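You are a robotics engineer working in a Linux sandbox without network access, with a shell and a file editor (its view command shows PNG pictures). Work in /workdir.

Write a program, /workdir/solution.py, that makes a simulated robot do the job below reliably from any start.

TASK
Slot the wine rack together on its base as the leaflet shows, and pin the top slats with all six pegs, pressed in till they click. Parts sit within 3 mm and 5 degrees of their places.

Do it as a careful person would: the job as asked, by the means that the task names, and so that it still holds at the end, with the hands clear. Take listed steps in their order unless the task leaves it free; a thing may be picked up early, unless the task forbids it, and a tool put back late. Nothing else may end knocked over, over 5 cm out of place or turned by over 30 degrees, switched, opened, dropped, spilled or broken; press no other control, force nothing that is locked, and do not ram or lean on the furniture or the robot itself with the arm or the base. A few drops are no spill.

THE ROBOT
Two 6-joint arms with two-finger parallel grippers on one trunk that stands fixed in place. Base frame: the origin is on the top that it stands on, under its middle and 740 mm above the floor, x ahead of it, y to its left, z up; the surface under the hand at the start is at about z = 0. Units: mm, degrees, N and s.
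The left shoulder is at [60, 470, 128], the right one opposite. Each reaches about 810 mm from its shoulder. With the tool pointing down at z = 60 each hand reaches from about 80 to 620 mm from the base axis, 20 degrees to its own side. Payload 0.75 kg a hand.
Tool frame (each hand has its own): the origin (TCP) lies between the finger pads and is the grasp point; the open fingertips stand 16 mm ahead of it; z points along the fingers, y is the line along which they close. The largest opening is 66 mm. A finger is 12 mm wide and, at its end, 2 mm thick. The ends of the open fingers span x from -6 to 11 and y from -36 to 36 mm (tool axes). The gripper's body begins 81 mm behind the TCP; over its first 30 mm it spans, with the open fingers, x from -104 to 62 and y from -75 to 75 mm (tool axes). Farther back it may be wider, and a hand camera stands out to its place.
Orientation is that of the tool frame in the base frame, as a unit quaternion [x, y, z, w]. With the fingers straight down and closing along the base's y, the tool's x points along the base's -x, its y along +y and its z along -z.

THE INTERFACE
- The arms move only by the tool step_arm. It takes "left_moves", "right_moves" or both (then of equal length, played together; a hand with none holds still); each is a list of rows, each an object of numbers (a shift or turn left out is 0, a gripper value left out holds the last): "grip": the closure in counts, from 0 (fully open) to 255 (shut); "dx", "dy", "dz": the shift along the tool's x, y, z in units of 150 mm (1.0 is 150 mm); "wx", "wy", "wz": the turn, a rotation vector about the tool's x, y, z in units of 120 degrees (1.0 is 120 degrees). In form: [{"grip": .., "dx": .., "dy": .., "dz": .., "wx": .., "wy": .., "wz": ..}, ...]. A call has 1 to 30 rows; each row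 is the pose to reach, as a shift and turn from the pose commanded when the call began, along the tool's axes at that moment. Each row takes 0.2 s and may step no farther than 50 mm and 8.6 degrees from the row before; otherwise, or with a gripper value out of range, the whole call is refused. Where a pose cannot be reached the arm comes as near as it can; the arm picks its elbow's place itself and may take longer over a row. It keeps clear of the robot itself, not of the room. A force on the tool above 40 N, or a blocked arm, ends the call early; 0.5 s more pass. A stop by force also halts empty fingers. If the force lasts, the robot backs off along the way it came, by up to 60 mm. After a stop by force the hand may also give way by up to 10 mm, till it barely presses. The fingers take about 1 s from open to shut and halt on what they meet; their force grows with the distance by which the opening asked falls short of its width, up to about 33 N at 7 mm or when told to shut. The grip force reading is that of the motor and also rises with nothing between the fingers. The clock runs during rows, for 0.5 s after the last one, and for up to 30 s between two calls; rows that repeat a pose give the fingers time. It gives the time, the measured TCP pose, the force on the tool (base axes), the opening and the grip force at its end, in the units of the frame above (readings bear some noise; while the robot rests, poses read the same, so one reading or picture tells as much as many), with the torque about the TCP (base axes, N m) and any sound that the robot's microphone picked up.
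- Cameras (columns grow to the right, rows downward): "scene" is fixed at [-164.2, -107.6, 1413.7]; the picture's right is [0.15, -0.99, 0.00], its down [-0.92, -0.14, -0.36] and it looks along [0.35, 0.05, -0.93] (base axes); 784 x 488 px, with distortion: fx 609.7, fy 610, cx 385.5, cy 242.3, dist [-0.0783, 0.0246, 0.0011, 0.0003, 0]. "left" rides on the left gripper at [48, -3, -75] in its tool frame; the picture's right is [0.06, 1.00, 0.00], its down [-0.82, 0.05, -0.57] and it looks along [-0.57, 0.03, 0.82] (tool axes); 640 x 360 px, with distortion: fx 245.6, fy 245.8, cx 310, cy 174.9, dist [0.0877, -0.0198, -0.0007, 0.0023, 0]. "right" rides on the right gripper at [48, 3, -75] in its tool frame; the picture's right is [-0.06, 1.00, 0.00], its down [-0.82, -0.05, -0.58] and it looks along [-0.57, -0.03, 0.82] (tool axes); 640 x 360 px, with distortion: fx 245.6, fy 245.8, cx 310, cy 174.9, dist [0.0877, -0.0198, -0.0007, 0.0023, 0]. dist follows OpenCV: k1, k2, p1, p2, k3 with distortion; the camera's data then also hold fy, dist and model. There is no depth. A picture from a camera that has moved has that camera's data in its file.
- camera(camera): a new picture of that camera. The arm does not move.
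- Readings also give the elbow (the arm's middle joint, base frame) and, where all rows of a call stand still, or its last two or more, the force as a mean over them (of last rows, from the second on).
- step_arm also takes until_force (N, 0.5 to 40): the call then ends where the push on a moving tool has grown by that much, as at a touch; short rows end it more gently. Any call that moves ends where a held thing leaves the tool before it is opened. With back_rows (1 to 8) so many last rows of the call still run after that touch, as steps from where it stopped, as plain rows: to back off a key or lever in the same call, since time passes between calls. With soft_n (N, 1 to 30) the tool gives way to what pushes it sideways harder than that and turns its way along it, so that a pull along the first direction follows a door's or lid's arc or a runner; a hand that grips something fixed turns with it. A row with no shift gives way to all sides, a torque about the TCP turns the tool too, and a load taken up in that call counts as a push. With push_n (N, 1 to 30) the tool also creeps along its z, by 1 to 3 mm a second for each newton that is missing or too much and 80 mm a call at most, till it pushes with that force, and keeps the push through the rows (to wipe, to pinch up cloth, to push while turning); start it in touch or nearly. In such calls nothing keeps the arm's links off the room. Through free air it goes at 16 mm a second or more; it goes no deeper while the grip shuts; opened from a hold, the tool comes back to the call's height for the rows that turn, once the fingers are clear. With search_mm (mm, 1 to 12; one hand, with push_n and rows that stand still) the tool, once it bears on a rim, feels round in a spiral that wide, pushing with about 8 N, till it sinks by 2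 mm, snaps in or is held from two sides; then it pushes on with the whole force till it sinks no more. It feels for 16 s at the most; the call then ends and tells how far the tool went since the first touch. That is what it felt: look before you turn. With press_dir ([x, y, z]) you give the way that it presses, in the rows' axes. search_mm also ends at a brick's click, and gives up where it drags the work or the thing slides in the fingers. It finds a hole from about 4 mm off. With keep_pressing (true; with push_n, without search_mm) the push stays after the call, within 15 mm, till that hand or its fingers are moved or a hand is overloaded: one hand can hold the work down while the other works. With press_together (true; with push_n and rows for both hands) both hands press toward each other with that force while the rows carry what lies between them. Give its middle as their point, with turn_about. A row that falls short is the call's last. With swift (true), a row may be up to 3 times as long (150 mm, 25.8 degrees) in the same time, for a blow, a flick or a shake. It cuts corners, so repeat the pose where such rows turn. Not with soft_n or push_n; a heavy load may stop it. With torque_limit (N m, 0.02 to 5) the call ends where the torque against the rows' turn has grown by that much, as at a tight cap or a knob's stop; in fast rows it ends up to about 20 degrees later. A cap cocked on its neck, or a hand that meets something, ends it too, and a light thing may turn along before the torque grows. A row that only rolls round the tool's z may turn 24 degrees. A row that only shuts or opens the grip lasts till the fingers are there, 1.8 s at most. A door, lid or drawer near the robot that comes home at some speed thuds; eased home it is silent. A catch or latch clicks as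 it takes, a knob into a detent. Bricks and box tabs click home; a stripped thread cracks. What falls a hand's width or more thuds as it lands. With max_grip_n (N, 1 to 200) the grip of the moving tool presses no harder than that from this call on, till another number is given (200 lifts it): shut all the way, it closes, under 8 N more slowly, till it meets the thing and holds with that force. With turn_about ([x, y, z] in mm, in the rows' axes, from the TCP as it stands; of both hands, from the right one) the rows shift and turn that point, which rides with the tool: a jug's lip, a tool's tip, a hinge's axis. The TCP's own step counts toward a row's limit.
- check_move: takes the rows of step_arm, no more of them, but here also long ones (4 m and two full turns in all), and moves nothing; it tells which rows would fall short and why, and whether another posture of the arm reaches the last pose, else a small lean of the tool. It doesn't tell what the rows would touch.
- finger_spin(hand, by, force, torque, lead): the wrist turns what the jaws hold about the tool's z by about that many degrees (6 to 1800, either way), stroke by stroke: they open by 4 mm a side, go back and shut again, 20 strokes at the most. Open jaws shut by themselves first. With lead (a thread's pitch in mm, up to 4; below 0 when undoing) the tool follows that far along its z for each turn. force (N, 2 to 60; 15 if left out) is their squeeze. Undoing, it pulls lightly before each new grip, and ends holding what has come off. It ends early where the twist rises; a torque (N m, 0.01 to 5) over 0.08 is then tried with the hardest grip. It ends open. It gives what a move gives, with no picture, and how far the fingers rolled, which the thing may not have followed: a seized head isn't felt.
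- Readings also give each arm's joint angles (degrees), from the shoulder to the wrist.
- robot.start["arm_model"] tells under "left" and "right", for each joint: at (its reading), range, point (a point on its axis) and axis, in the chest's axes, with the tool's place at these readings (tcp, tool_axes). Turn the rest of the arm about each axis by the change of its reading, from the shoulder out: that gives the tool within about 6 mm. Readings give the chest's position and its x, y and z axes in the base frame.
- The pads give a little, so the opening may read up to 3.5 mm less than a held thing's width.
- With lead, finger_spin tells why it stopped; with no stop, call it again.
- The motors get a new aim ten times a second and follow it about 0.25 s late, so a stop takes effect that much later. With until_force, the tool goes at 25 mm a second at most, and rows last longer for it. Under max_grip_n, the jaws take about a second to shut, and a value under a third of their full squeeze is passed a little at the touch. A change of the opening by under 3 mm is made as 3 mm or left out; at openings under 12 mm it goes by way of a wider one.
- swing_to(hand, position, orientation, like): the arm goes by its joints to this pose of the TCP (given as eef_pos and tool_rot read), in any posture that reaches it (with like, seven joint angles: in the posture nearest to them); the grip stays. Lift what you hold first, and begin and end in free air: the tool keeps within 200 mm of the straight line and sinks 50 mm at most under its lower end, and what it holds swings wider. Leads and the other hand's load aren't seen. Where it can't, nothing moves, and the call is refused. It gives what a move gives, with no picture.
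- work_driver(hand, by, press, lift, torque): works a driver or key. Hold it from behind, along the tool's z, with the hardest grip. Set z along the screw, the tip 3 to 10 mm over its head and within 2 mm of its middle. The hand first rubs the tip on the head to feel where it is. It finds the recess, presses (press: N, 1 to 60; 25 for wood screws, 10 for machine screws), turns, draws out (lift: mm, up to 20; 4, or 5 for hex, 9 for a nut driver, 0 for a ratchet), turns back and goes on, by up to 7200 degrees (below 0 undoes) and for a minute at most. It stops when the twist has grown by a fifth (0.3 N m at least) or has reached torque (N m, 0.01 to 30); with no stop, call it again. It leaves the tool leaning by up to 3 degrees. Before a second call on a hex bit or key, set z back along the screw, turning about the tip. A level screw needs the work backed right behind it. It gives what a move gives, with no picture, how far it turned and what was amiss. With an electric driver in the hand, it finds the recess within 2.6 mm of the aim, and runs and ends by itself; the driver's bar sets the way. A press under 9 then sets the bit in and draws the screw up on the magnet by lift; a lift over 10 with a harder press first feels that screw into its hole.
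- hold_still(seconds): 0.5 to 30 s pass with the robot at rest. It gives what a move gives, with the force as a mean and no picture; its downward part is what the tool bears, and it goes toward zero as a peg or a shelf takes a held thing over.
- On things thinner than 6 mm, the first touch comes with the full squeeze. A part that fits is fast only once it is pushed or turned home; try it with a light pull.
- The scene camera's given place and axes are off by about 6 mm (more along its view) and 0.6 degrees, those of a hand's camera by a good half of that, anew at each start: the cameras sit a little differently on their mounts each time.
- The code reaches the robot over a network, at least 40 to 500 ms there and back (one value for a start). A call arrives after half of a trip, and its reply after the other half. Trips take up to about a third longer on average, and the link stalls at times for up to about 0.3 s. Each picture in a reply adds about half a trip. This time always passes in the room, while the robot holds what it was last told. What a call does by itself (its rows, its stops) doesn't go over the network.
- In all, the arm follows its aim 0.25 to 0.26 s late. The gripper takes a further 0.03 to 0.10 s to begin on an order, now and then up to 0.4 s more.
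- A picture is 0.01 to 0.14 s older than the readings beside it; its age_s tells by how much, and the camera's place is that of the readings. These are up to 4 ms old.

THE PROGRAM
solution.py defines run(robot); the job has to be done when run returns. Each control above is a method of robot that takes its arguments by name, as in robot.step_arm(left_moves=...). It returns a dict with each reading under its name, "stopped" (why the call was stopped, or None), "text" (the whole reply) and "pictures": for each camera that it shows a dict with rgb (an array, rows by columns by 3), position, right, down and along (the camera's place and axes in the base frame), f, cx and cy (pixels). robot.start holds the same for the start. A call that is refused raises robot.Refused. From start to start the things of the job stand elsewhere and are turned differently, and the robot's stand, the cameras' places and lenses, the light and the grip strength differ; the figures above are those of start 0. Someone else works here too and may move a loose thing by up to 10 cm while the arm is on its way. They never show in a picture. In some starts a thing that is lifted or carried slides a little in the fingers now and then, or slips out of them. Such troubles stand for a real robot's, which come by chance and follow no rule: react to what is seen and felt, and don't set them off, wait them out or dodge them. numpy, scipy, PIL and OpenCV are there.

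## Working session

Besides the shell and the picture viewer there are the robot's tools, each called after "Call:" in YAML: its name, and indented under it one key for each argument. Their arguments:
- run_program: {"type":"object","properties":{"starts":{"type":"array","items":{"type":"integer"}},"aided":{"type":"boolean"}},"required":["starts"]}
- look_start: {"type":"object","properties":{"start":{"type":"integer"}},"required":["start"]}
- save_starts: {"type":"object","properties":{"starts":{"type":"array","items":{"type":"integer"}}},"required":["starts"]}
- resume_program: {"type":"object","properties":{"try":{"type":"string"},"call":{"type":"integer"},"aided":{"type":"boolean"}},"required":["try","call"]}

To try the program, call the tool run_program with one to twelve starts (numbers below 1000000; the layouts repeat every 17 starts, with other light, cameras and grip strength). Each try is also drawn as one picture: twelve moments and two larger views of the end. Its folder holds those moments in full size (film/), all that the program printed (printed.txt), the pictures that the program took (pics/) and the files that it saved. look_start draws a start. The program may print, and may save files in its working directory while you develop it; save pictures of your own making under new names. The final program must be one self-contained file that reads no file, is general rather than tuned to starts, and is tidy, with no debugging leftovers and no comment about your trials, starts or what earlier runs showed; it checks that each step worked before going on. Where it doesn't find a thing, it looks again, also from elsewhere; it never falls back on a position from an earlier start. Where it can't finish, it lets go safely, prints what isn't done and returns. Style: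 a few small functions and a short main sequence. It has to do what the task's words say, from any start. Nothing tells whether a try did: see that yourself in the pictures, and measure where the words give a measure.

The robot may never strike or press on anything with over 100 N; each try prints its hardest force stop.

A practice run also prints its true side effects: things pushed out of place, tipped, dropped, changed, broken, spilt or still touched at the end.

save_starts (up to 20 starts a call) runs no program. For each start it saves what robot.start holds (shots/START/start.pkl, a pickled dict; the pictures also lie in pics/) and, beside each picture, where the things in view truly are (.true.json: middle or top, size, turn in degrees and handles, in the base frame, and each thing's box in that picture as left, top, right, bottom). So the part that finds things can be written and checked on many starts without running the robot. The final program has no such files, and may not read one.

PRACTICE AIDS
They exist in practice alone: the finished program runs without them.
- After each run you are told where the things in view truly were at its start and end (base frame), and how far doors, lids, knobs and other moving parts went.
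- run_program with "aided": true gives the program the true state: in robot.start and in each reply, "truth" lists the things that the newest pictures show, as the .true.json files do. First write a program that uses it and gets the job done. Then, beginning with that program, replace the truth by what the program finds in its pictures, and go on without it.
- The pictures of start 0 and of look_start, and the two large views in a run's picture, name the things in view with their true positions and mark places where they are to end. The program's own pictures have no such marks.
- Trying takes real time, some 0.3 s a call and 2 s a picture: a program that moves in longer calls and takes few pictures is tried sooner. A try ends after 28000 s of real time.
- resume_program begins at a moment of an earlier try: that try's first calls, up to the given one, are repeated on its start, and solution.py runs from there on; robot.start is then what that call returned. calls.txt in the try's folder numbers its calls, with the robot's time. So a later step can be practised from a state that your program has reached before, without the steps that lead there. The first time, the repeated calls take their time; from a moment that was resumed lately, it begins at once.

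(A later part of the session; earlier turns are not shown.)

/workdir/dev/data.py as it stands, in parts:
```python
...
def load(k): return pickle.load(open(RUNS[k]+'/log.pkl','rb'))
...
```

Call:
run_program:
  starts: [164,173,174,175,176,177,178,179,180,181,182]

```text
start 164: the program ran to its end; ended at 1209 s after 725 calls; force stops 0; side effects: none; picture: runs/051_start164/film.png
truly, at the start (base frame, mm): wine rack base middle [320.0, 66.0, 18.0], turned -100.0 degrees; scalloped rail middle [245.0, 341.0, 28.0], turned -97.0 degrees; scalloped rail middle [332.0, 375.0, 28.0], turned -89.0 degrees; notched side board middle [258.0, -170.0, 38.0], turned -90.0 degrees; notched side board middle [298.0, -162.0, 38.0], turned -91.0 degrees; scalloped rail middle [189.0, 248.0, 28.0], turned 89.0 degrees; scalloped rail middle [397.0, 409.0, 28.0], turned -87.0 degrees; drilled side board middle [348.0, -170.0, 38.0], turned -95.0 degrees; drilled side board middle [412.0, -184.0, 38.0], turned -82.0 degrees; top slat middle [114.0, 155.0, 6.0], turned -91.0 degrees; top slat middle [486.0, 484.0, 6.0], turned 102.0 degrees; top slat middle [405.0, -373.0, 6.0], turned -4.0 degrees; oak peg middle [552.0, -21.0, 6.0], turned -36.0 degrees; oak peg middle [607.0, -165.0, 6.0], turned -17.0 degrees; oak peg middle [142.0, -197.0, 6.0], turned -57.0 degrees; oak peg middle [140.0, -125.0, 6.0], turned 163.0 degrees
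truly, at the end (base frame, mm): wine rack base middle [321.0, 66.0, 18.0], turned -100.0 degrees; scalloped rail middle [262.0, 75.0, 148.0], turned -100.0 degrees; scalloped rail middle [377.0, 56.0, 48.0], turned 80.0 degrees; notched side board middle [337.0, 169.0, 98.0], turned -10.0 degrees; notched side board middle [302.0, -38.0, 98.0], turned 170.0 degrees; scalloped rail middle [377.0, 55.0, 148.0], turned -100.0 degrees; scalloped rail middle [263.0, 75.0, 48.0], turned -100.0 degrees; drilled side board middle [336.0, 168.0, 198.0], turned 170.0 degrees; drilled side board middle [302.0, -39.0, 198.0], turned 170.0 degrees; top slat middle [319.0, 65.0, 239.0], turned 81.0 degrees; top slat middle [264.0, 74.0, 239.0], turned 80.0 degrees; top slat middle [374.0, 56.0, 239.0], turned -99.0 degrees; oak peg middle [246.0, -29.0, 238.0], turned -88.0 degrees; oak peg middle [302.0, -39.0, 238.0], turned -85.0 degrees; oak peg middle [357.0, -48.0, 238.0], turned -58.0 degrees; oak peg middle [336.0, 169.0, 238.0], turned -101.0 degrees
The rack is built and pinned.

start 173: the program ran to its end; ended at 1304 s after 694 calls; force stops 0; side effects: none; picture: runs/051_start173/film.png
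truly, at the start (base frame, mm): wine rack base middle [382.0, -26.0, 18.0], turned 103.0 degrees; scalloped rail middle [237.0, 272.0, 28.0], turned -90.0 degrees; scalloped rail middle [304.0, 253.0, 28.0], turned 106.0 degrees; notched side board middle [132.0, -228.0, 38.0], turned -69.0 degrees; notched side board middle [244.0, -227.0, 38.0], turned -93.0 degrees; scalloped rail middle [142.0, 269.0, 28.0], turned -102.0 degrees; scalloped rail middle [398.0, 361.0, 28.0], turned -96.0 degrees; drilled side board middle [345.0, -260.0, 38.0], turned -90.0 degrees; drilled side board middle [400.0, -260.0, 38.0], turned -90.0 degrees; top slat middle [158.0, 4.0, 6.0], turned 129.0 degrees; top slat middle [479.0, 309.0, 6.0], turned -81.0 degrees; top slat middle [287.0, -491.0, 6.0], turned -144.0 degrees; oak peg middle [554.0, -390.0, 6.0], turned -27.0 degrees; oak peg middle [601.0, -392.0, 6.0], turned -2.0 degrees; oak peg middle [525.0, -84.0, 6.0], turned -90.0 degrees; oak peg middle [485.0, -405.0, 6.0], turned -35.0 degrees
truly, at the end (base frame, mm): wine rack base middle [382.0, -26.0, 18.0], turned 103.0 degrees; scalloped rail middle [324.0, -38.0, 148.0], turned -77.0 degrees; scalloped rail middle [438.0, -12.0, 48.0], turned -77.0 degrees; notched side board middle [357.0, 77.0, 98.0], turned 13.0 degrees; notched side board middle [405.0, -128.0, 98.0], turned -167.0 degrees; scalloped rail middle [437.0, -12.0, 148.0], turned 103.0 degrees; scalloped rail middle [325.0, -39.0, 48.0], turned -77.0 degrees; drilled side board middle [357.0, 78.0, 198.0], turned -167.0 degrees; drilled side board middle [404.0, -127.0, 198.0], turned -167.0 degrees; top slat middle [326.0, -37.0, 239.0], turned 103.0 degrees; top slat middle [435.0, -12.0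, 239.0], turned -77.0 degrees; top slat middle [380.0, -24.0, 239.0], turned 103.0 degrees; oak peg middle [357.0, 78.0, 238.0], turned -122.0 degrees; oak peg middle [458.0, -114.0, 239.0], turned -136.0 degrees; oak peg middle [302.0, 65.0, 238.0], turned -108.0 degrees; oak peg middle [349.0, -140.0, 238.0], turned -76.0 degrees
The rack is built and pinned.

start 174: the program ran to its end; ended at 1537 s after 781 calls; force stops 0; side effects: none; picture: runs/051_start174/film.png
truly, at the start (base frame, mm): wine rack base middle [357.0, 5.0, 18.0], turned -94.0 degrees; scalloped rail middle [188.0, 327.0, 28.0], turned -92.0 degrees; scalloped rail middle [514.0, 320.0, 28.0], turned 92.0 degrees; notched side board middle [107.0, -198.0, 38.0], turned -75.0 degrees; notched side board middle [237.0, -240.0, 38.0], turned -117.0 degrees; scalloped rail middle [283.0, 277.0, 28.0], turned -76.0 degrees; scalloped rail middle [380.0, 274.0, 28.0], turned -93.0 degrees; drilled side board middle [357.0, -229.0, 38.0], turned -83.0 degrees; drilled side board middle [403.0, -244.0, 38.0], turned -88.0 degrees; top slat middle [207.0, 44.0, 6.0], turned -89.0 degrees; top slat middle [432.0, 281.0, 6.0], turned -91.0 degrees; top slat middle [293.0, -410.0, 6.0], turned -164.0 degrees; oak peg middle [554.0, -274.0, 6.0], turned 83.0 degrees; oak peg middle [617.0, -398.0, 6.0], turned -47.0 degrees; oak peg middle [578.0, -126.0, 6.0], turned -121.0 degrees; oak peg middle [578.0, -16.0, 6.0], turned -19.0 degrees
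truly, at the end (base frame, mm): wine rack base middle [357.0, 5.0, 18.0], turned -94.0 degrees; scalloped rail middle [413.0, 1.0, 148.0], turned 86.0 degrees; scalloped rail middle [298.0, 8.0, 48.0], turned 86.0 degrees; notched side board middle [363.0, 109.0, 98.0], turned -4.0 degrees; notched side board middle [349.0, -100.0, 98.0], turned 176.0 degrees; scalloped rail middle [298.0, 9.0, 148.0], turned -94.0 degrees; scalloped rail middle [414.0, 1.0, 48.0], turned -94.0 degrees; drilled side board middle [348.0, -100.0, 198.0], turned 176.0 degrees; drilled side board middle [362.0, 110.0, 198.0], turned 176.0 degrees; top slat middle [355.0, 5.0, 239.0], turned -94.0 degrees; top slat middle [299.0, 9.0, 239.0], turned -94.0 degrees; top slat middle [411.0, 1.0, 239.0], turned 86.0 degrees; oak peg middle [306.0, 114.0, 238.0], turned -151.0 degrees; oak peg middle [362.0, 110.0, 238.0], turned 99.0 degrees; oak peg middle [418.0, 106.0, 238.0], turned 101.0 degrees; oak peg middle [404.0, -104.0, 239.0], turned -107.0 degrees
The rack is built and pinned.

start 175: the program ran to its end; ended at 1406 s after 767 calls; force stops 0; side effects: none; picture: runs/051_start175/film.png
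truly, at the start (base frame, mm): wine rack base middle [407.0, 116.0, 18.0], turned 96.0 degrees; scalloped rail middle [217.0, 340.0, 28.0], turned -106.0 degrees; scalloped rail middle [322.0, 421.0, 28.0], turned -95.0 degrees; notched side board middle [254.0, -159.0, 38.0], turned -90.0 degrees; notched side board middle [290.0, -160.0, 38.0], turned -90.0 degrees; scalloped rail middle [492.0, 395.0, 28.0], turned 87.0 degrees; scalloped rail middle [373.0, 428.0, 28.0], turned -89.0 degrees; drilled side board middle [340.0, -179.0, 38.0], turned -78.0 degrees; drilled side board middle [399.0, -175.0, 38.0], turned -94.0 degrees; top slat middle [114.0, 35.0, 6.0], turned -93.0 degrees; top slat middle [432.0, 407.0, 6.0], turned -91.0 degrees; top slat middle [529.0, -366.0, 6.0], turned -17.0 degrees; oak peg middle [586.0, -105.0, 6.0], turned -101.0 degrees; oak peg middle [569.0, -37.0, 6.0], turned -46.0 degrees; oak peg middle [613.0, 44.0, 6.0], turned 172.0 degrees; oak peg middle [563.0, 87.0, 6.0], turned -51.0 degrees
truly, at the end (base frame, mm): wine rack base middle [406.0, 116.0, 18.0], turned 97.0 degrees; scalloped rail middle [463.0, 122.0, 148.0], turned 96.0 degrees; scalloped rail middle [348.0, 110.0, 148.0], turned -83.0 degrees; notched side board middle [394.0, 220.0, 98.0], turned 6.0 degrees; notched side board middle [418.0, 12.0, 98.0], turned -174.0 degrees; scalloped rail middle [349.0, 109.0, 48.0], turned 97.0 degrees; scalloped rail middle [464.0, 123.0, 48.0], turned -84.0 degrees; drilled side board middle [394.0, 220.0, 198.0], turned 6.0 degrees; drilled side board middle [417.0, 11.0, 198.0], turned -174.0 degrees; top slat middle [461.0, 122.0, 239.0], turned -84.0 degrees; top slat middle [350.0, 110.0, 239.0],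 turned -84.0 degrees; top slat middle [405.0, 116.0, 239.0], turned 96.0 degrees; oak peg middle [338.0, 214.0, 238.0], turned 98.0 degrees; oak peg middle [417.0, 11.0, 238.0], turned -155.0 degrees; oak peg middle [473.0, 18.0, 238.0], turned -177.0 degrees; oak peg middle [449.0, 226.0, 238.0], turned 109.0 degrees
The rack is built and pinned.

start 176: the program ran to its end; ended at 1476 s after 742 calls; force stops 0; side effects: none; picture: runs/051_start176/film.png
truly, at the start (base frame, mm): wine rack base middle [345.0, 6.0, 18.0], turned -174.0 degrees; scalloped rail middle [335.0, 265.0, 28.0], turned 84.0 degrees; scalloped rail middle [257.0, 297.0, 28.0], turned 85.0 degrees; notched side board middle [246.0, -251.0, 38.0], turned -81.0 degrees; notched side board middle [290.0, -260.0, 38.0], turned -90.0 degrees; scalloped rail middle [495.0, 157.0, 28.0], turned 90.0 degrees; scalloped rail middle [384.0, 254.0, 28.0], turned -88.0 degrees; drilled side board middle [343.0, -272.0, 38.0], turned -85.0 degrees; drilled side board middle [417.0, -250.0, 38.0], turned -95.0 degrees; top slat middle [145.0, -20.0, 6.0], turned 77.0 degrees; top slat middle [440.0, 280.0, 6.0], turned -90.0 degrees; top slat middle [364.0, -398.0, 6.0], turned -2.0 degrees; oak peg middle [297.0, -127.0, 6.0], turned -166.0 degrees; oak peg middle [656.0, -195.0, 6.0], turned 31.0 degrees; oak peg middle [62.0, -160.0, 6.0], turned -102.0 degrees; oak peg middle [434.0, -465.0, 6.0], turned -78.0 degrees
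truly, at the end (base frame, mm): wine rack base middle [345.0, 6.0, 18.0], turned -174.0 degrees; scalloped rail middle [350.0, -51.0, 148.0], turned -174.0 degrees; scalloped rail middle [351.0, -51.0, 48.0], turned 6.0 degrees; notched side board middle [240.0, -4.0, 98.0], turned 96.0 degrees; notched side board middle [449.0, 17.0, 98.0], turned -84.0 degrees; scalloped rail middle [339.0, 64.0, 48.0], turned -174.0 degrees; scalloped rail middle [338.0, 65.0, 148.0], turned -174.0 degrees; drilled side board middle [448.0, 18.0, 198.0], turned -84.0 degrees; drilled side board middle [239.0, -3.0, 198.0], turned -84.0 degrees; top slat middle [343.0, 8.0, 239.0], turned 6.0 degrees; top slat middle [338.0, 63.0, 239.0], turned 6.0 degrees; top slat middle [350.0, -48.0, 239.0], turned -174.0 degrees; oak peg middle [245.0, -59.0, 238.0], turned -83.0 degrees; oak peg middle [234.0, 52.0, 238.0], turned -144.0 degrees; oak peg middle [442.0, 74.0, 239.0], turned 82.0 degrees; oak peg middle [239.0, -3.0, 238.0], turned -87.0 degrees
The rack is built and pinned.

start 177: the program ran to its end; ended at 1268 s after 753 calls; force stops 0; side effects: none; picture: runs/051_start177/film.png
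truly, at the start (base frame, mm): wine rack base middle [371.0, 27.0, 18.0], turned -89.0 degrees; scalloped rail middle [217.0, 382.0, 28.0], turned -95.0 degrees; scalloped rail middle [290.0, 286.0, 28.0], turned -83.0 degrees; notched side board middle [226.0, -192.0, 38.0], turned -85.0 degrees; notched side board middle [294.0, -198.0, 38.0], turned -91.0 degrees; scalloped rail middle [360.0, 348.0, 28.0], turned 93.0 degrees; scalloped rail middle [166.0, 119.0, 28.0], turned 91.0 degrees; drilled side board middle [360.0, -225.0, 38.0], turned -88.0 degrees; drilled side board middle [404.0, -211.0, 38.0], turned -86.0 degrees; top slat middle [220.0, 82.0, 6.0], turned -90.0 degrees; top slat middle [442.0, 328.0, 6.0], turned -93.0 degrees; top slat middle [376.0, -365.0, 6.0], turned -1.0 degrees; oak peg middle [176.0, -216.0, 6.0], turned 68.0 degrees; oak peg middle [122.0, -68.0, 6.0], turned -52.0 degrees; oak peg middle [464.0, -425.0, 6.0], turned 17.0 degrees; oak peg middle [242.0, -463.0, 6.0], turned 147.0 degrees
truly, at the end (base frame, mm): wine rack base middle [371.0, 27.0, 18.0], turned -89.0 degrees; scalloped rail middle [428.0, 28.0, 148.0], turned 91.0 degrees; scalloped rail middle [312.0, 26.0, 148.0], turned -89.0 degrees; notched side board middle [368.0, 132.0, 98.0], turned 1.0 degrees; notched side board middle [372.0, -78.0, 98.0], turned -179.0 degrees; scalloped rail middle [428.0, 28.0, 48.0], turned 91.0 degrees; scalloped rail middle [312.0, 26.0, 48.0], turned 91.0 degrees; drilled side board middle [367.0, 132.0, 198.0], turned 1.0 degrees; drilled side board middle [371.0, -78.0, 198.0], turned -179.0 degrees; top slat middle [369.0, 27.0, 239.0], turned -89.0 degrees; top slat middle [313.0, 26.0, 239.0], turned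 -89.0 degrees; top slat middle [425.0, 28.0, 239.0], turned -89.0 degrees; oak peg middle [371.0, -78.0, 239.0], turned -75.0 degrees; oak peg middle [367.0, 132.0, 238.0], turned 75.0 degrees; oak peg middle [315.0, -79.0, 238.0], turned -102.0 degrees; oak peg middle [311.0, 131.0, 238.0], turned 96.0 degrees
Trying again, as the peg has not clicked
The rack is built and pinned.

start 178: the program ran to its end; ended at 1539 s after 723 calls; force stops 0; side effects: none; picture: runs/051_start178/film.png
truly, at the start (base frame, mm): wine rack base middle [350.0, 145.0, 18.0], turned 3.0 degrees; scalloped rail middle [205.0, 489.0, 28.0], turned -111.0 degrees; scalloped rail middle [294.0, 387.0, 28.0], turned -85.0 degrees; notched side board middle [147.0, -48.0, 38.0], turned -88.0 degrees; notched side board middle [292.0, -75.0, 38.0], turned -90.0 degrees; scalloped rail middle [516.0, 275.0, 28.0], turned 93.0 degrees; scalloped rail middle [376.0, 438.0, 28.0], turned -82.0 degrees; drilled side board middle [334.0, -105.0, 38.0], turned -92.0 degrees; drilled side board middle [383.0, -105.0, 38.0], turned -85.0 degrees; top slat middle [115.0, 220.0, 6.0], turned 80.0 degrees; top slat middle [462.0, 430.0, 6.0], turned -89.0 degrees; top slat middle [350.0, -255.0, 6.0], turned 0.0 degrees; oak peg middle [205.0, -39.0, 6.0], turned -152.0 degrees; oak peg middle [536.0, 40.0, 6.0], turned 154.0 degrees; oak peg middle [350.0, -362.0, 6.0], turned -81.0 degrees; oak peg middle [624.0, -187.0, 6.0], turned -99.0 degrees
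truly, at the end (base frame, mm): wine rack base middle [350.0, 145.0, 18.0], turned 3.0 degrees; scalloped rail middle [352.0, 88.0, 148.0], turned 3.0 degrees; scalloped rail middle [345.0, 204.0, 148.0], turned 3.0 degrees; notched side board middle [244.0, 140.0, 98.0], turned -87.0 degrees; notched side board middle [454.0, 152.0, 98.0], turned -87.0 degrees; scalloped rail middle [346.0, 203.0, 48.0], turned -177.0 degrees; scalloped rail middle [353.0, 88.0, 48.0], turned 3.0 degrees; drilled side board middle [453.0, 153.0, 198.0], turned -87.0 degrees; drilled side board middle [243.0, 141.0, 198.0], turned -87.0 degrees; top slat middle [351.0, 91.0, 239.0], turned 3.0 degrees; top slat middle [345.0, 202.0, 239.0], turned 3.0 degrees; top slat middle [348.0, 147.0, 239.0], turned -177.0 degrees; oak peg middle [244.0, 141.0, 238.0], turned -87.0 degrees; oak peg middle [247.0, 85.0, 238.0], turned -74.0 degrees; oak peg middle [240.0, 196.0, 238.0], turned -130.0 degrees; oak peg middle [456.0, 97.0, 239.0], turned -105.0 degrees
The rack is built and pinned.

start 179: the program ran to its end; ended at 1549 s after 854 calls; force stops 0; side effects: none; picture: runs/051_start179/film.png
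truly, at the start (base frame, mm): wine rack base middle [360.0, 69.0, 18.0], turned -91.0 degrees; scalloped rail middle [149.0, 186.0, 28.0], turned -84.0 degrees; scalloped rail middle [267.0, 368.0, 28.0], turned -94.0 degrees; notched side board middle [130.0, -60.0, 38.0], turned -107.0 degrees; notched side board middle [221.0, -156.0, 38.0], turned -90.0 degrees; scalloped rail middle [349.0, 327.0, 28.0], turned -90.0 degrees; scalloped rail middle [516.0, 259.0, 28.0], turned -85.0 degrees; drilled side board middle [340.0, -147.0, 38.0], turned -99.0 degrees; drilled side board middle [409.0, -148.0, 38.0], turned -86.0 degrees; top slat middle [223.0, 84.0, 6.0], turned -93.0 degrees; top slat middle [420.0, 414.0, 6.0], turned -81.0 degrees; top slat middle [267.0, -313.0, 6.0], turned -174.0 degrees; oak peg middle [327.0, -398.0, 6.0], turned -11.0 degrees; oak peg middle [565.0, -99.0, 7.0], turned 167.0 degrees; oak peg middle [717.0, -79.0, 6.0], turned -105.0 degrees; oak peg middle [541.0, -144.0, 6.0], turned -123.0 degrees
truly, at the end (base frame, mm): wine rack base middle [360.0, 69.0, 18.0], turned -91.0 degrees; scalloped rail middle [301.0, 71.0, 148.0], turned -91.0 degrees; scalloped rail middle [417.0, 68.0, 148.0], turned 89.0 degrees; notched side board middle [361.0, 174.0, 98.0], turned -1.0 degrees; notched side board middle [358.0, -36.0, 98.0], turned -1.0 degrees; scalloped rail middle [418.0, 68.0, 48.0], turned -91.0 degrees; scalloped rail middle [302.0, 70.0, 48.0], turned -91.0 degrees; drilled side board middle [361.0, 175.0, 198.0], turned -1.0 degrees; drilled side board middle [357.0, -35.0, 198.0], turned 179.0 degrees; top slat middle [359.0, 70.0, 239.0], turned 89.0 degrees; top slat middle [303.0, 71.0, 239.0],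 turned 89.0 degrees; top slat middle [415.0, 69.0, 239.0], turned 89.0 degrees; oak peg middle [301.0, -34.0, 238.0], turned -80.0 degrees; oak peg middle [361.0, 175.0, 238.0], turned -8.0 degrees; oak peg middle [305.0, 176.0, 238.0], turned 89.0 degrees; oak peg middle [417.0, 174.0, 238.0], turned 106.0 degrees
Trying again, as the peg does not find the hole in the board
The rack is built and pinned.

start 180: the program ran to its end; ended at 1394 s after 821 calls; force stops 0; side effects: none; picture: runs/051_start180/film.png
truly, at the start (base frame, mm): wine rack base middle [360.0, -10.0, 18.0], turned -90.0 degrees; scalloped rail middle [134.0, 267.0, 28.0], turned 72.0 degrees; scalloped rail middle [276.0, 273.0, 28.0], turned -85.0 degrees; notched side board middle [229.0, -290.0, 38.0], turned -73.0 degrees; notched side board middle [291.0, -290.0, 38.0], turned -95.0 degrees; scalloped rail middle [344.0, 264.0, 28.0], turned -87.0 degrees; scalloped rail middle [402.0, 298.0, 28.0], turned -85.0 degrees; drilled side board middle [338.0, -249.0, 38.0], turned -91.0 degrees; drilled side board middle [383.0, -230.0, 38.0], turned -84.0 degrees; top slat middle [192.0, -57.0, 6.0], turned -93.0 degrees; top slat middle [458.0, 304.0, 6.0], turned -90.0 degrees; top slat middle [471.0, -502.0, 6.0], turned 118.0 degrees; oak peg middle [516.0, -132.0, 6.0], turned -77.0 degrees; oak peg middle [527.0, 89.0, 6.0], turned -40.0 degrees; oak peg middle [519.0, 18.0, 6.0], turned -119.0 degrees; oak peg middle [457.0, 137.0, 6.0], turned 7.0 degrees
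truly, at the end (base frame, mm): wine rack base middle [360.0, -10.0, 18.0], turned -90.0 degrees; scalloped rail middle [417.0, -10.0, 148.0], turned -90.0 degrees; scalloped rail middle [301.0, -10.0, 148.0], turned 90.0 degrees; notched side board middle [359.0, -115.0, 98.0], turned -180.0 degrees; notched side board middle [359.0, 95.0, 98.0], turned -180.0 degrees; scalloped rail middle [418.0, -10.0, 48.0], turned 90.0 degrees; scalloped rail middle [302.0, -10.0, 48.0], turned -90.0 degrees; drilled side board middle [359.0, -115.0, 198.0], turned -180.0 degrees; drilled side board middle [359.0, 95.0, 198.0], turned -180.0 degrees; top slat middle [415.0, -10.0, 239.0], turned -90.0 degrees; top slat middle [359.0, -10.0, 239.0], turned -90.0 degrees; top slat middle [303.0, -10.0, 239.0], turned -90.0 degrees; oak peg middle [415.0, -115.0, 239.0], turned -77.0 degrees; oak peg middle [414.0, 96.0, 238.0], turned 113.0 degrees; oak peg middle [359.0, 95.0, 238.0], turned 106.0 degrees; oak peg middle [303.0, 95.0, 238.0], turned 58.0 degrees
The rack is built and pinned.

start 181: the program ran to its end; ended at 1164 s after 724 calls; force stops 0; side effects: none; picture: runs/051_start181/film.png
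truly, at the start (base frame, mm): wine rack base middle [320.0, 66.0, 18.0], turned -100.0 degrees; scalloped rail middle [245.0, 341.0, 28.0], turned -97.0 degrees; scalloped rail middle [332.0, 375.0, 28.0], turned -89.0 degrees; notched side board middle [258.0, -170.0, 38.0], turned -90.0 degrees; notched side board middle [298.0, -162.0, 38.0], turned -91.0 degrees; scalloped rail middle [189.0, 248.0, 28.0], turned 89.0 degrees; scalloped rail middle [397.0, 409.0, 28.0], turned -87.0 degrees; drilled side board middle [348.0, -170.0, 38.0], turned -95.0 degrees; drilled side board middle [412.0, -184.0, 38.0], turned -82.0 degrees; top slat middle [114.0, 155.0, 6.0], turned -91.0 degrees; top slat middle [486.0, 484.0, 6.0], turned 102.0 degrees; top slat middle [405.0, -373.0, 6.0], turned -4.0 degrees; oak peg middle [552.0, -21.0, 6.0], turned -36.0 degrees; oak peg middle [607.0, -165.0, 6.0], turned -17.0 degrees; oak peg middle [142.0, -197.0, 6.0], turned -57.0 degrees; oak peg middle [140.0, -125.0, 6.0], turned 163.0 degrees
truly, at the end (base frame, mm): wine rack base middle [320.0, 66.0, 18.0], turned -100.0 degrees; scalloped rail middle [262.0, 76.0, 148.0], turned -100.0 degrees; scalloped rail middle [377.0, 56.0, 48.0], turned 80.0 degrees; notched side board middle [337.0, 170.0, 98.0], turned -10.0 degrees; notched side board middle [302.0, -38.0, 98.0], turned 170.0 degrees; scalloped rail middle [376.0, 56.0, 148.0], turned -100.0 degrees; scalloped rail middle [263.0, 76.0, 48.0], turned -100.0 degrees; drilled side board middle [337.0, 169.0, 198.0], turned -10.0 degrees; drilled side board middle [301.0, -38.0, 198.0], turned 170.0 degrees; top slat middle [319.0, 66.0, 239.0], turned 80.0 degrees; top slat middle [264.0, 76.0, 239.0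], turned 80.0 degrees; top slat middle [374.0, 56.0, 239.0], turned -100.0 degrees; oak peg middle [246.0, -28.0, 238.0], turned -89.0 degrees; oak peg middle [301.0, -38.0, 238.0], turned -87.0 degrees; oak peg middle [356.0, -48.0, 238.0], turned -52.0 degrees; oak peg middle [336.0, 170.0, 238.0], turned -104.0 degrees
The rack is built and pinned.

start 182: the program ran to its end; ended at 1379 s after 811 calls; force stops 0; side effects: none; picture: runs/051_start182/film.png
truly, at the start (base frame, mm): wine rack base middle [358.0, 103.0, 18.0], turned -95.0 degrees; scalloped rail middle [237.0, 358.0, 28.0], turned -122.0 degrees; scalloped rail middle [122.0, 51.0, 28.0], turned -105.0 degrees; notched side board middle [241.0, -194.0, 38.0], turned -102.0 degrees; notched side board middle [303.0, -147.0, 38.0], turned -95.0 degrees; scalloped rail middle [335.0, 386.0, 28.0], turned -91.0 degrees; scalloped rail middle [388.0, 400.0, 28.0], turned -87.0 degrees; drilled side board middle [353.0, -157.0, 38.0], turned -96.0 degrees; drilled side board middle [400.0, -160.0, 38.0], turned -90.0 degrees; top slat middle [204.0, 66.0, 6.0], turned -93.0 degrees; top slat middle [459.0, 408.0, 6.0], turned -97.0 degrees; top slat middle [423.0, -317.0, 6.0], turned 11.0 degrees; oak peg middle [532.0, 77.0, 6.0], turned -58.0 degrees; oak peg middle [501.0, -43.0, 6.0], turned 17.0 degrees; oak peg middle [457.0, -49.0, 6.0], turned 39.0 degrees; oak peg middle [594.0, 135.0, 6.0], turned 98.0 degrees
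truly, at the end (base frame, mm): wine rack base middle [358.0, 103.0, 18.0], turned -95.0 degrees; scalloped rail middle [415.0, 97.0, 148.0], turned -95.0 degrees; scalloped rail middle [300.0, 108.0, 148.0], turned -95.0 degrees; notched side board middle [348.0, -2.0, 98.0], turned -5.0 degrees; notched side board middle [367.0, 208.0, 98.0], turned -5.0 degrees; scalloped rail middle [416.0, 98.0, 48.0], turned -95.0 degrees; scalloped rail middle [300.0, 108.0, 48.0], turned -95.0 degrees; drilled side board middle [367.0, 207.0, 198.0], turned -5.0 degrees; drilled side board middle [347.0, -2.0, 198.0], turned 175.0 degrees; top slat middle [413.0, 97.0, 239.0], turned -95.0 degrees; top slat middle [302.0, 108.0, 239.0], turned -95.0 degrees; top slat middle [357.0, 102.0, 239.0], turned 85.0 degrees; oak peg middle [367.0, 207.0, 238.0], turned 109.0 degrees; oak peg middle [347.0, -2.0, 238.0], turned -95.0 degrees; oak peg middle [292.0, 3.0, 239.0], turned -96.0 degrees; oak peg middle [311.0, 212.0, 238.0], turned 114.0 degrees
Trying again, as the slat has not stayed in its place
The rack is built and pinned.
```

```bash
cd /workdir; cmp solution.py bak/solution_050.py && cmp solution.py runs/051_start173/solution.py && echo final-same; grep -nE "open\(|import |pickle|truth|/workdir" solution.py; python3 - <<'E'
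import cv2,glob,numpy as np,json
base={164:(321,66),173:(382,-26),174:(357,5),175:(406,116),176:(345,6),177:(371,27),178:(350,145),179:(360,69),180:(360,-10),181:(320,66),182:(358,103)}
ims=[]
for s,(x,y) in base.items():
    f=sorted(glob.glob('runs/051_start%d/pics/*_scene.png'%s),key=lambda f:int(f.split('/')[-1].split('_')[0]))[-1]
    c=json.load(open(f[:-4]+'.json'));d=np.array([x,y,245.])-c['position']
    u=(c['cx']+c['f']*(d@c['right'])/(d@c['along']),c['cy']+c['f']*(d@c['down'])/(d@c['along']))
    im=cv2.resize(cv2.getRectSubPix(cv2.imread(f),(170,170),u),(400,400),interpolation=cv2.INTER_CUBIC)
    cv2.putText(im,str(s),(5,25),0,.9,(0,255,255),2);ims.append(im)
ims.append(ims[0]*0)
cv2.imwrite('/tmp/p.png',np.vstack([np.hstack(ims[i:i+4]) for i in (0,4,8)]))
E
```

```text
final-same
9:import contextlib
10:import copy
12:import cv2
13:import numpy as np
14:from scipy.sparse.csgraph import dijkstra
15:from scipy.spatial import ConvexHull
16:from scipy.spatial.transform import Rotation
1517:    """Looks whether a peg that is lost, or seems to lean beside a hole, in truth stands in that hole."""
```

View /tmp/p.png

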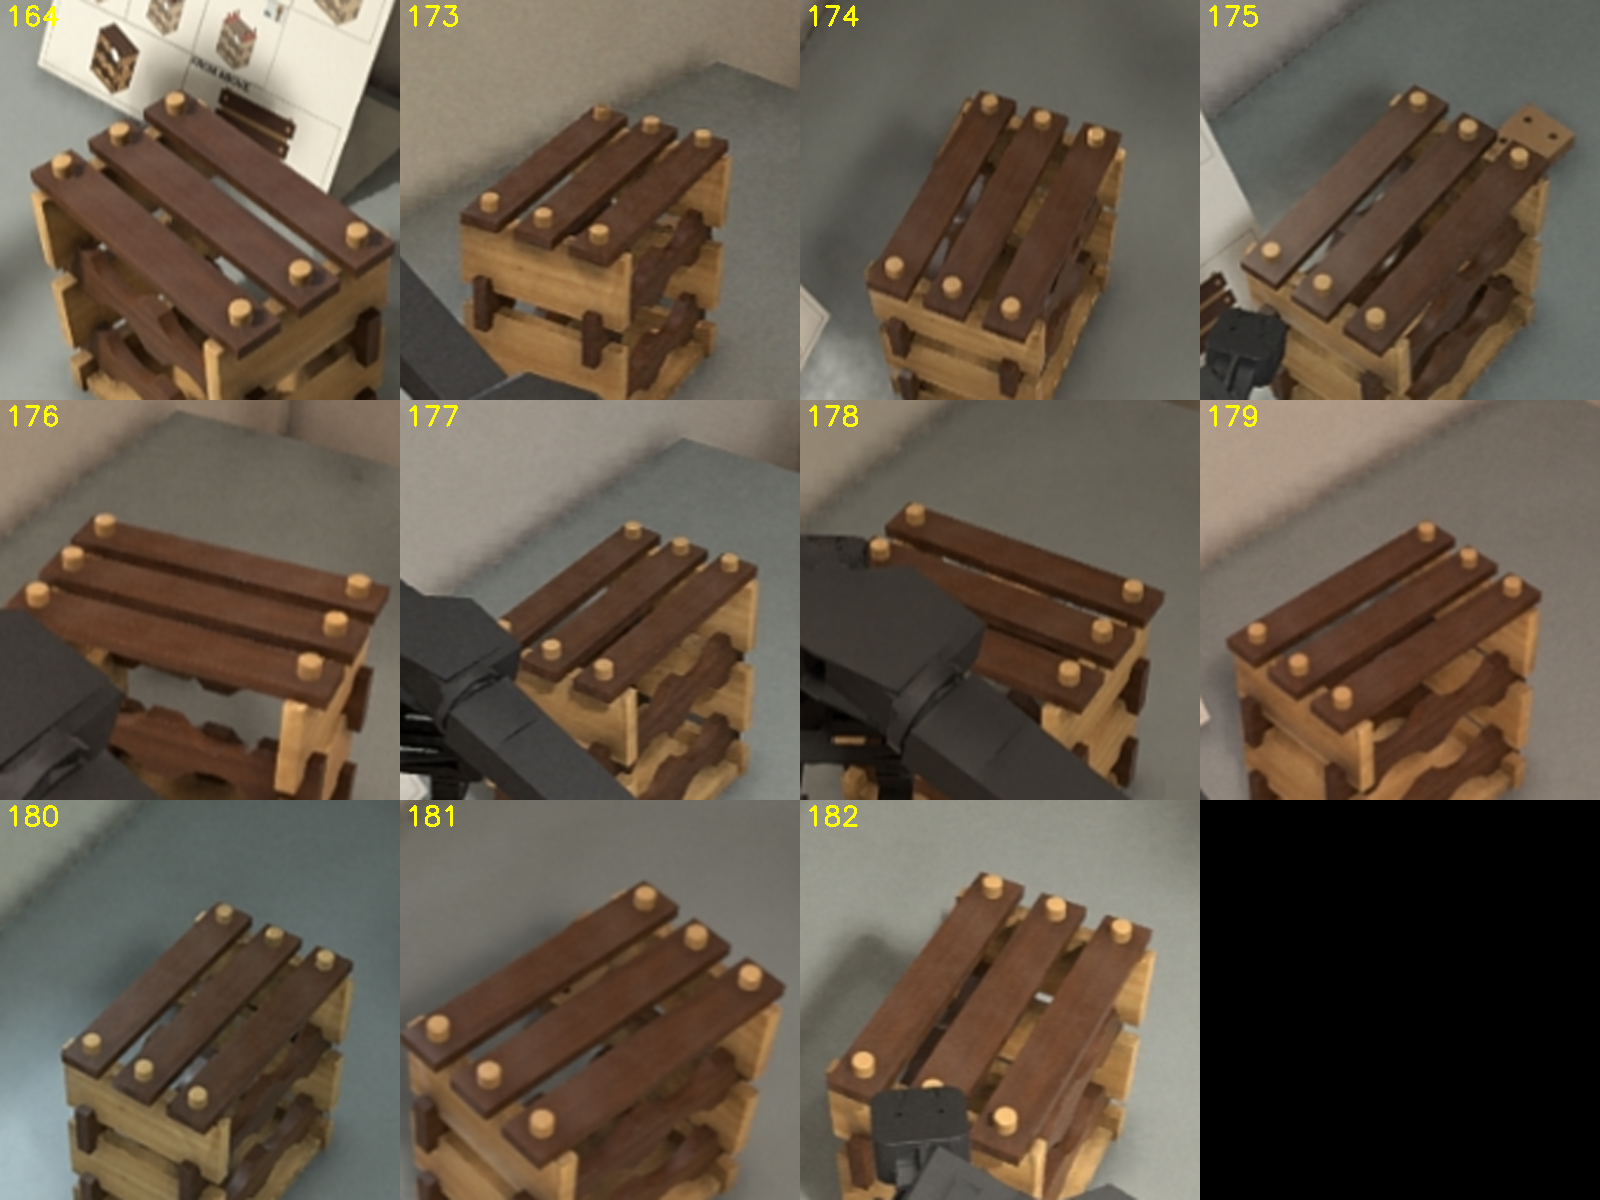

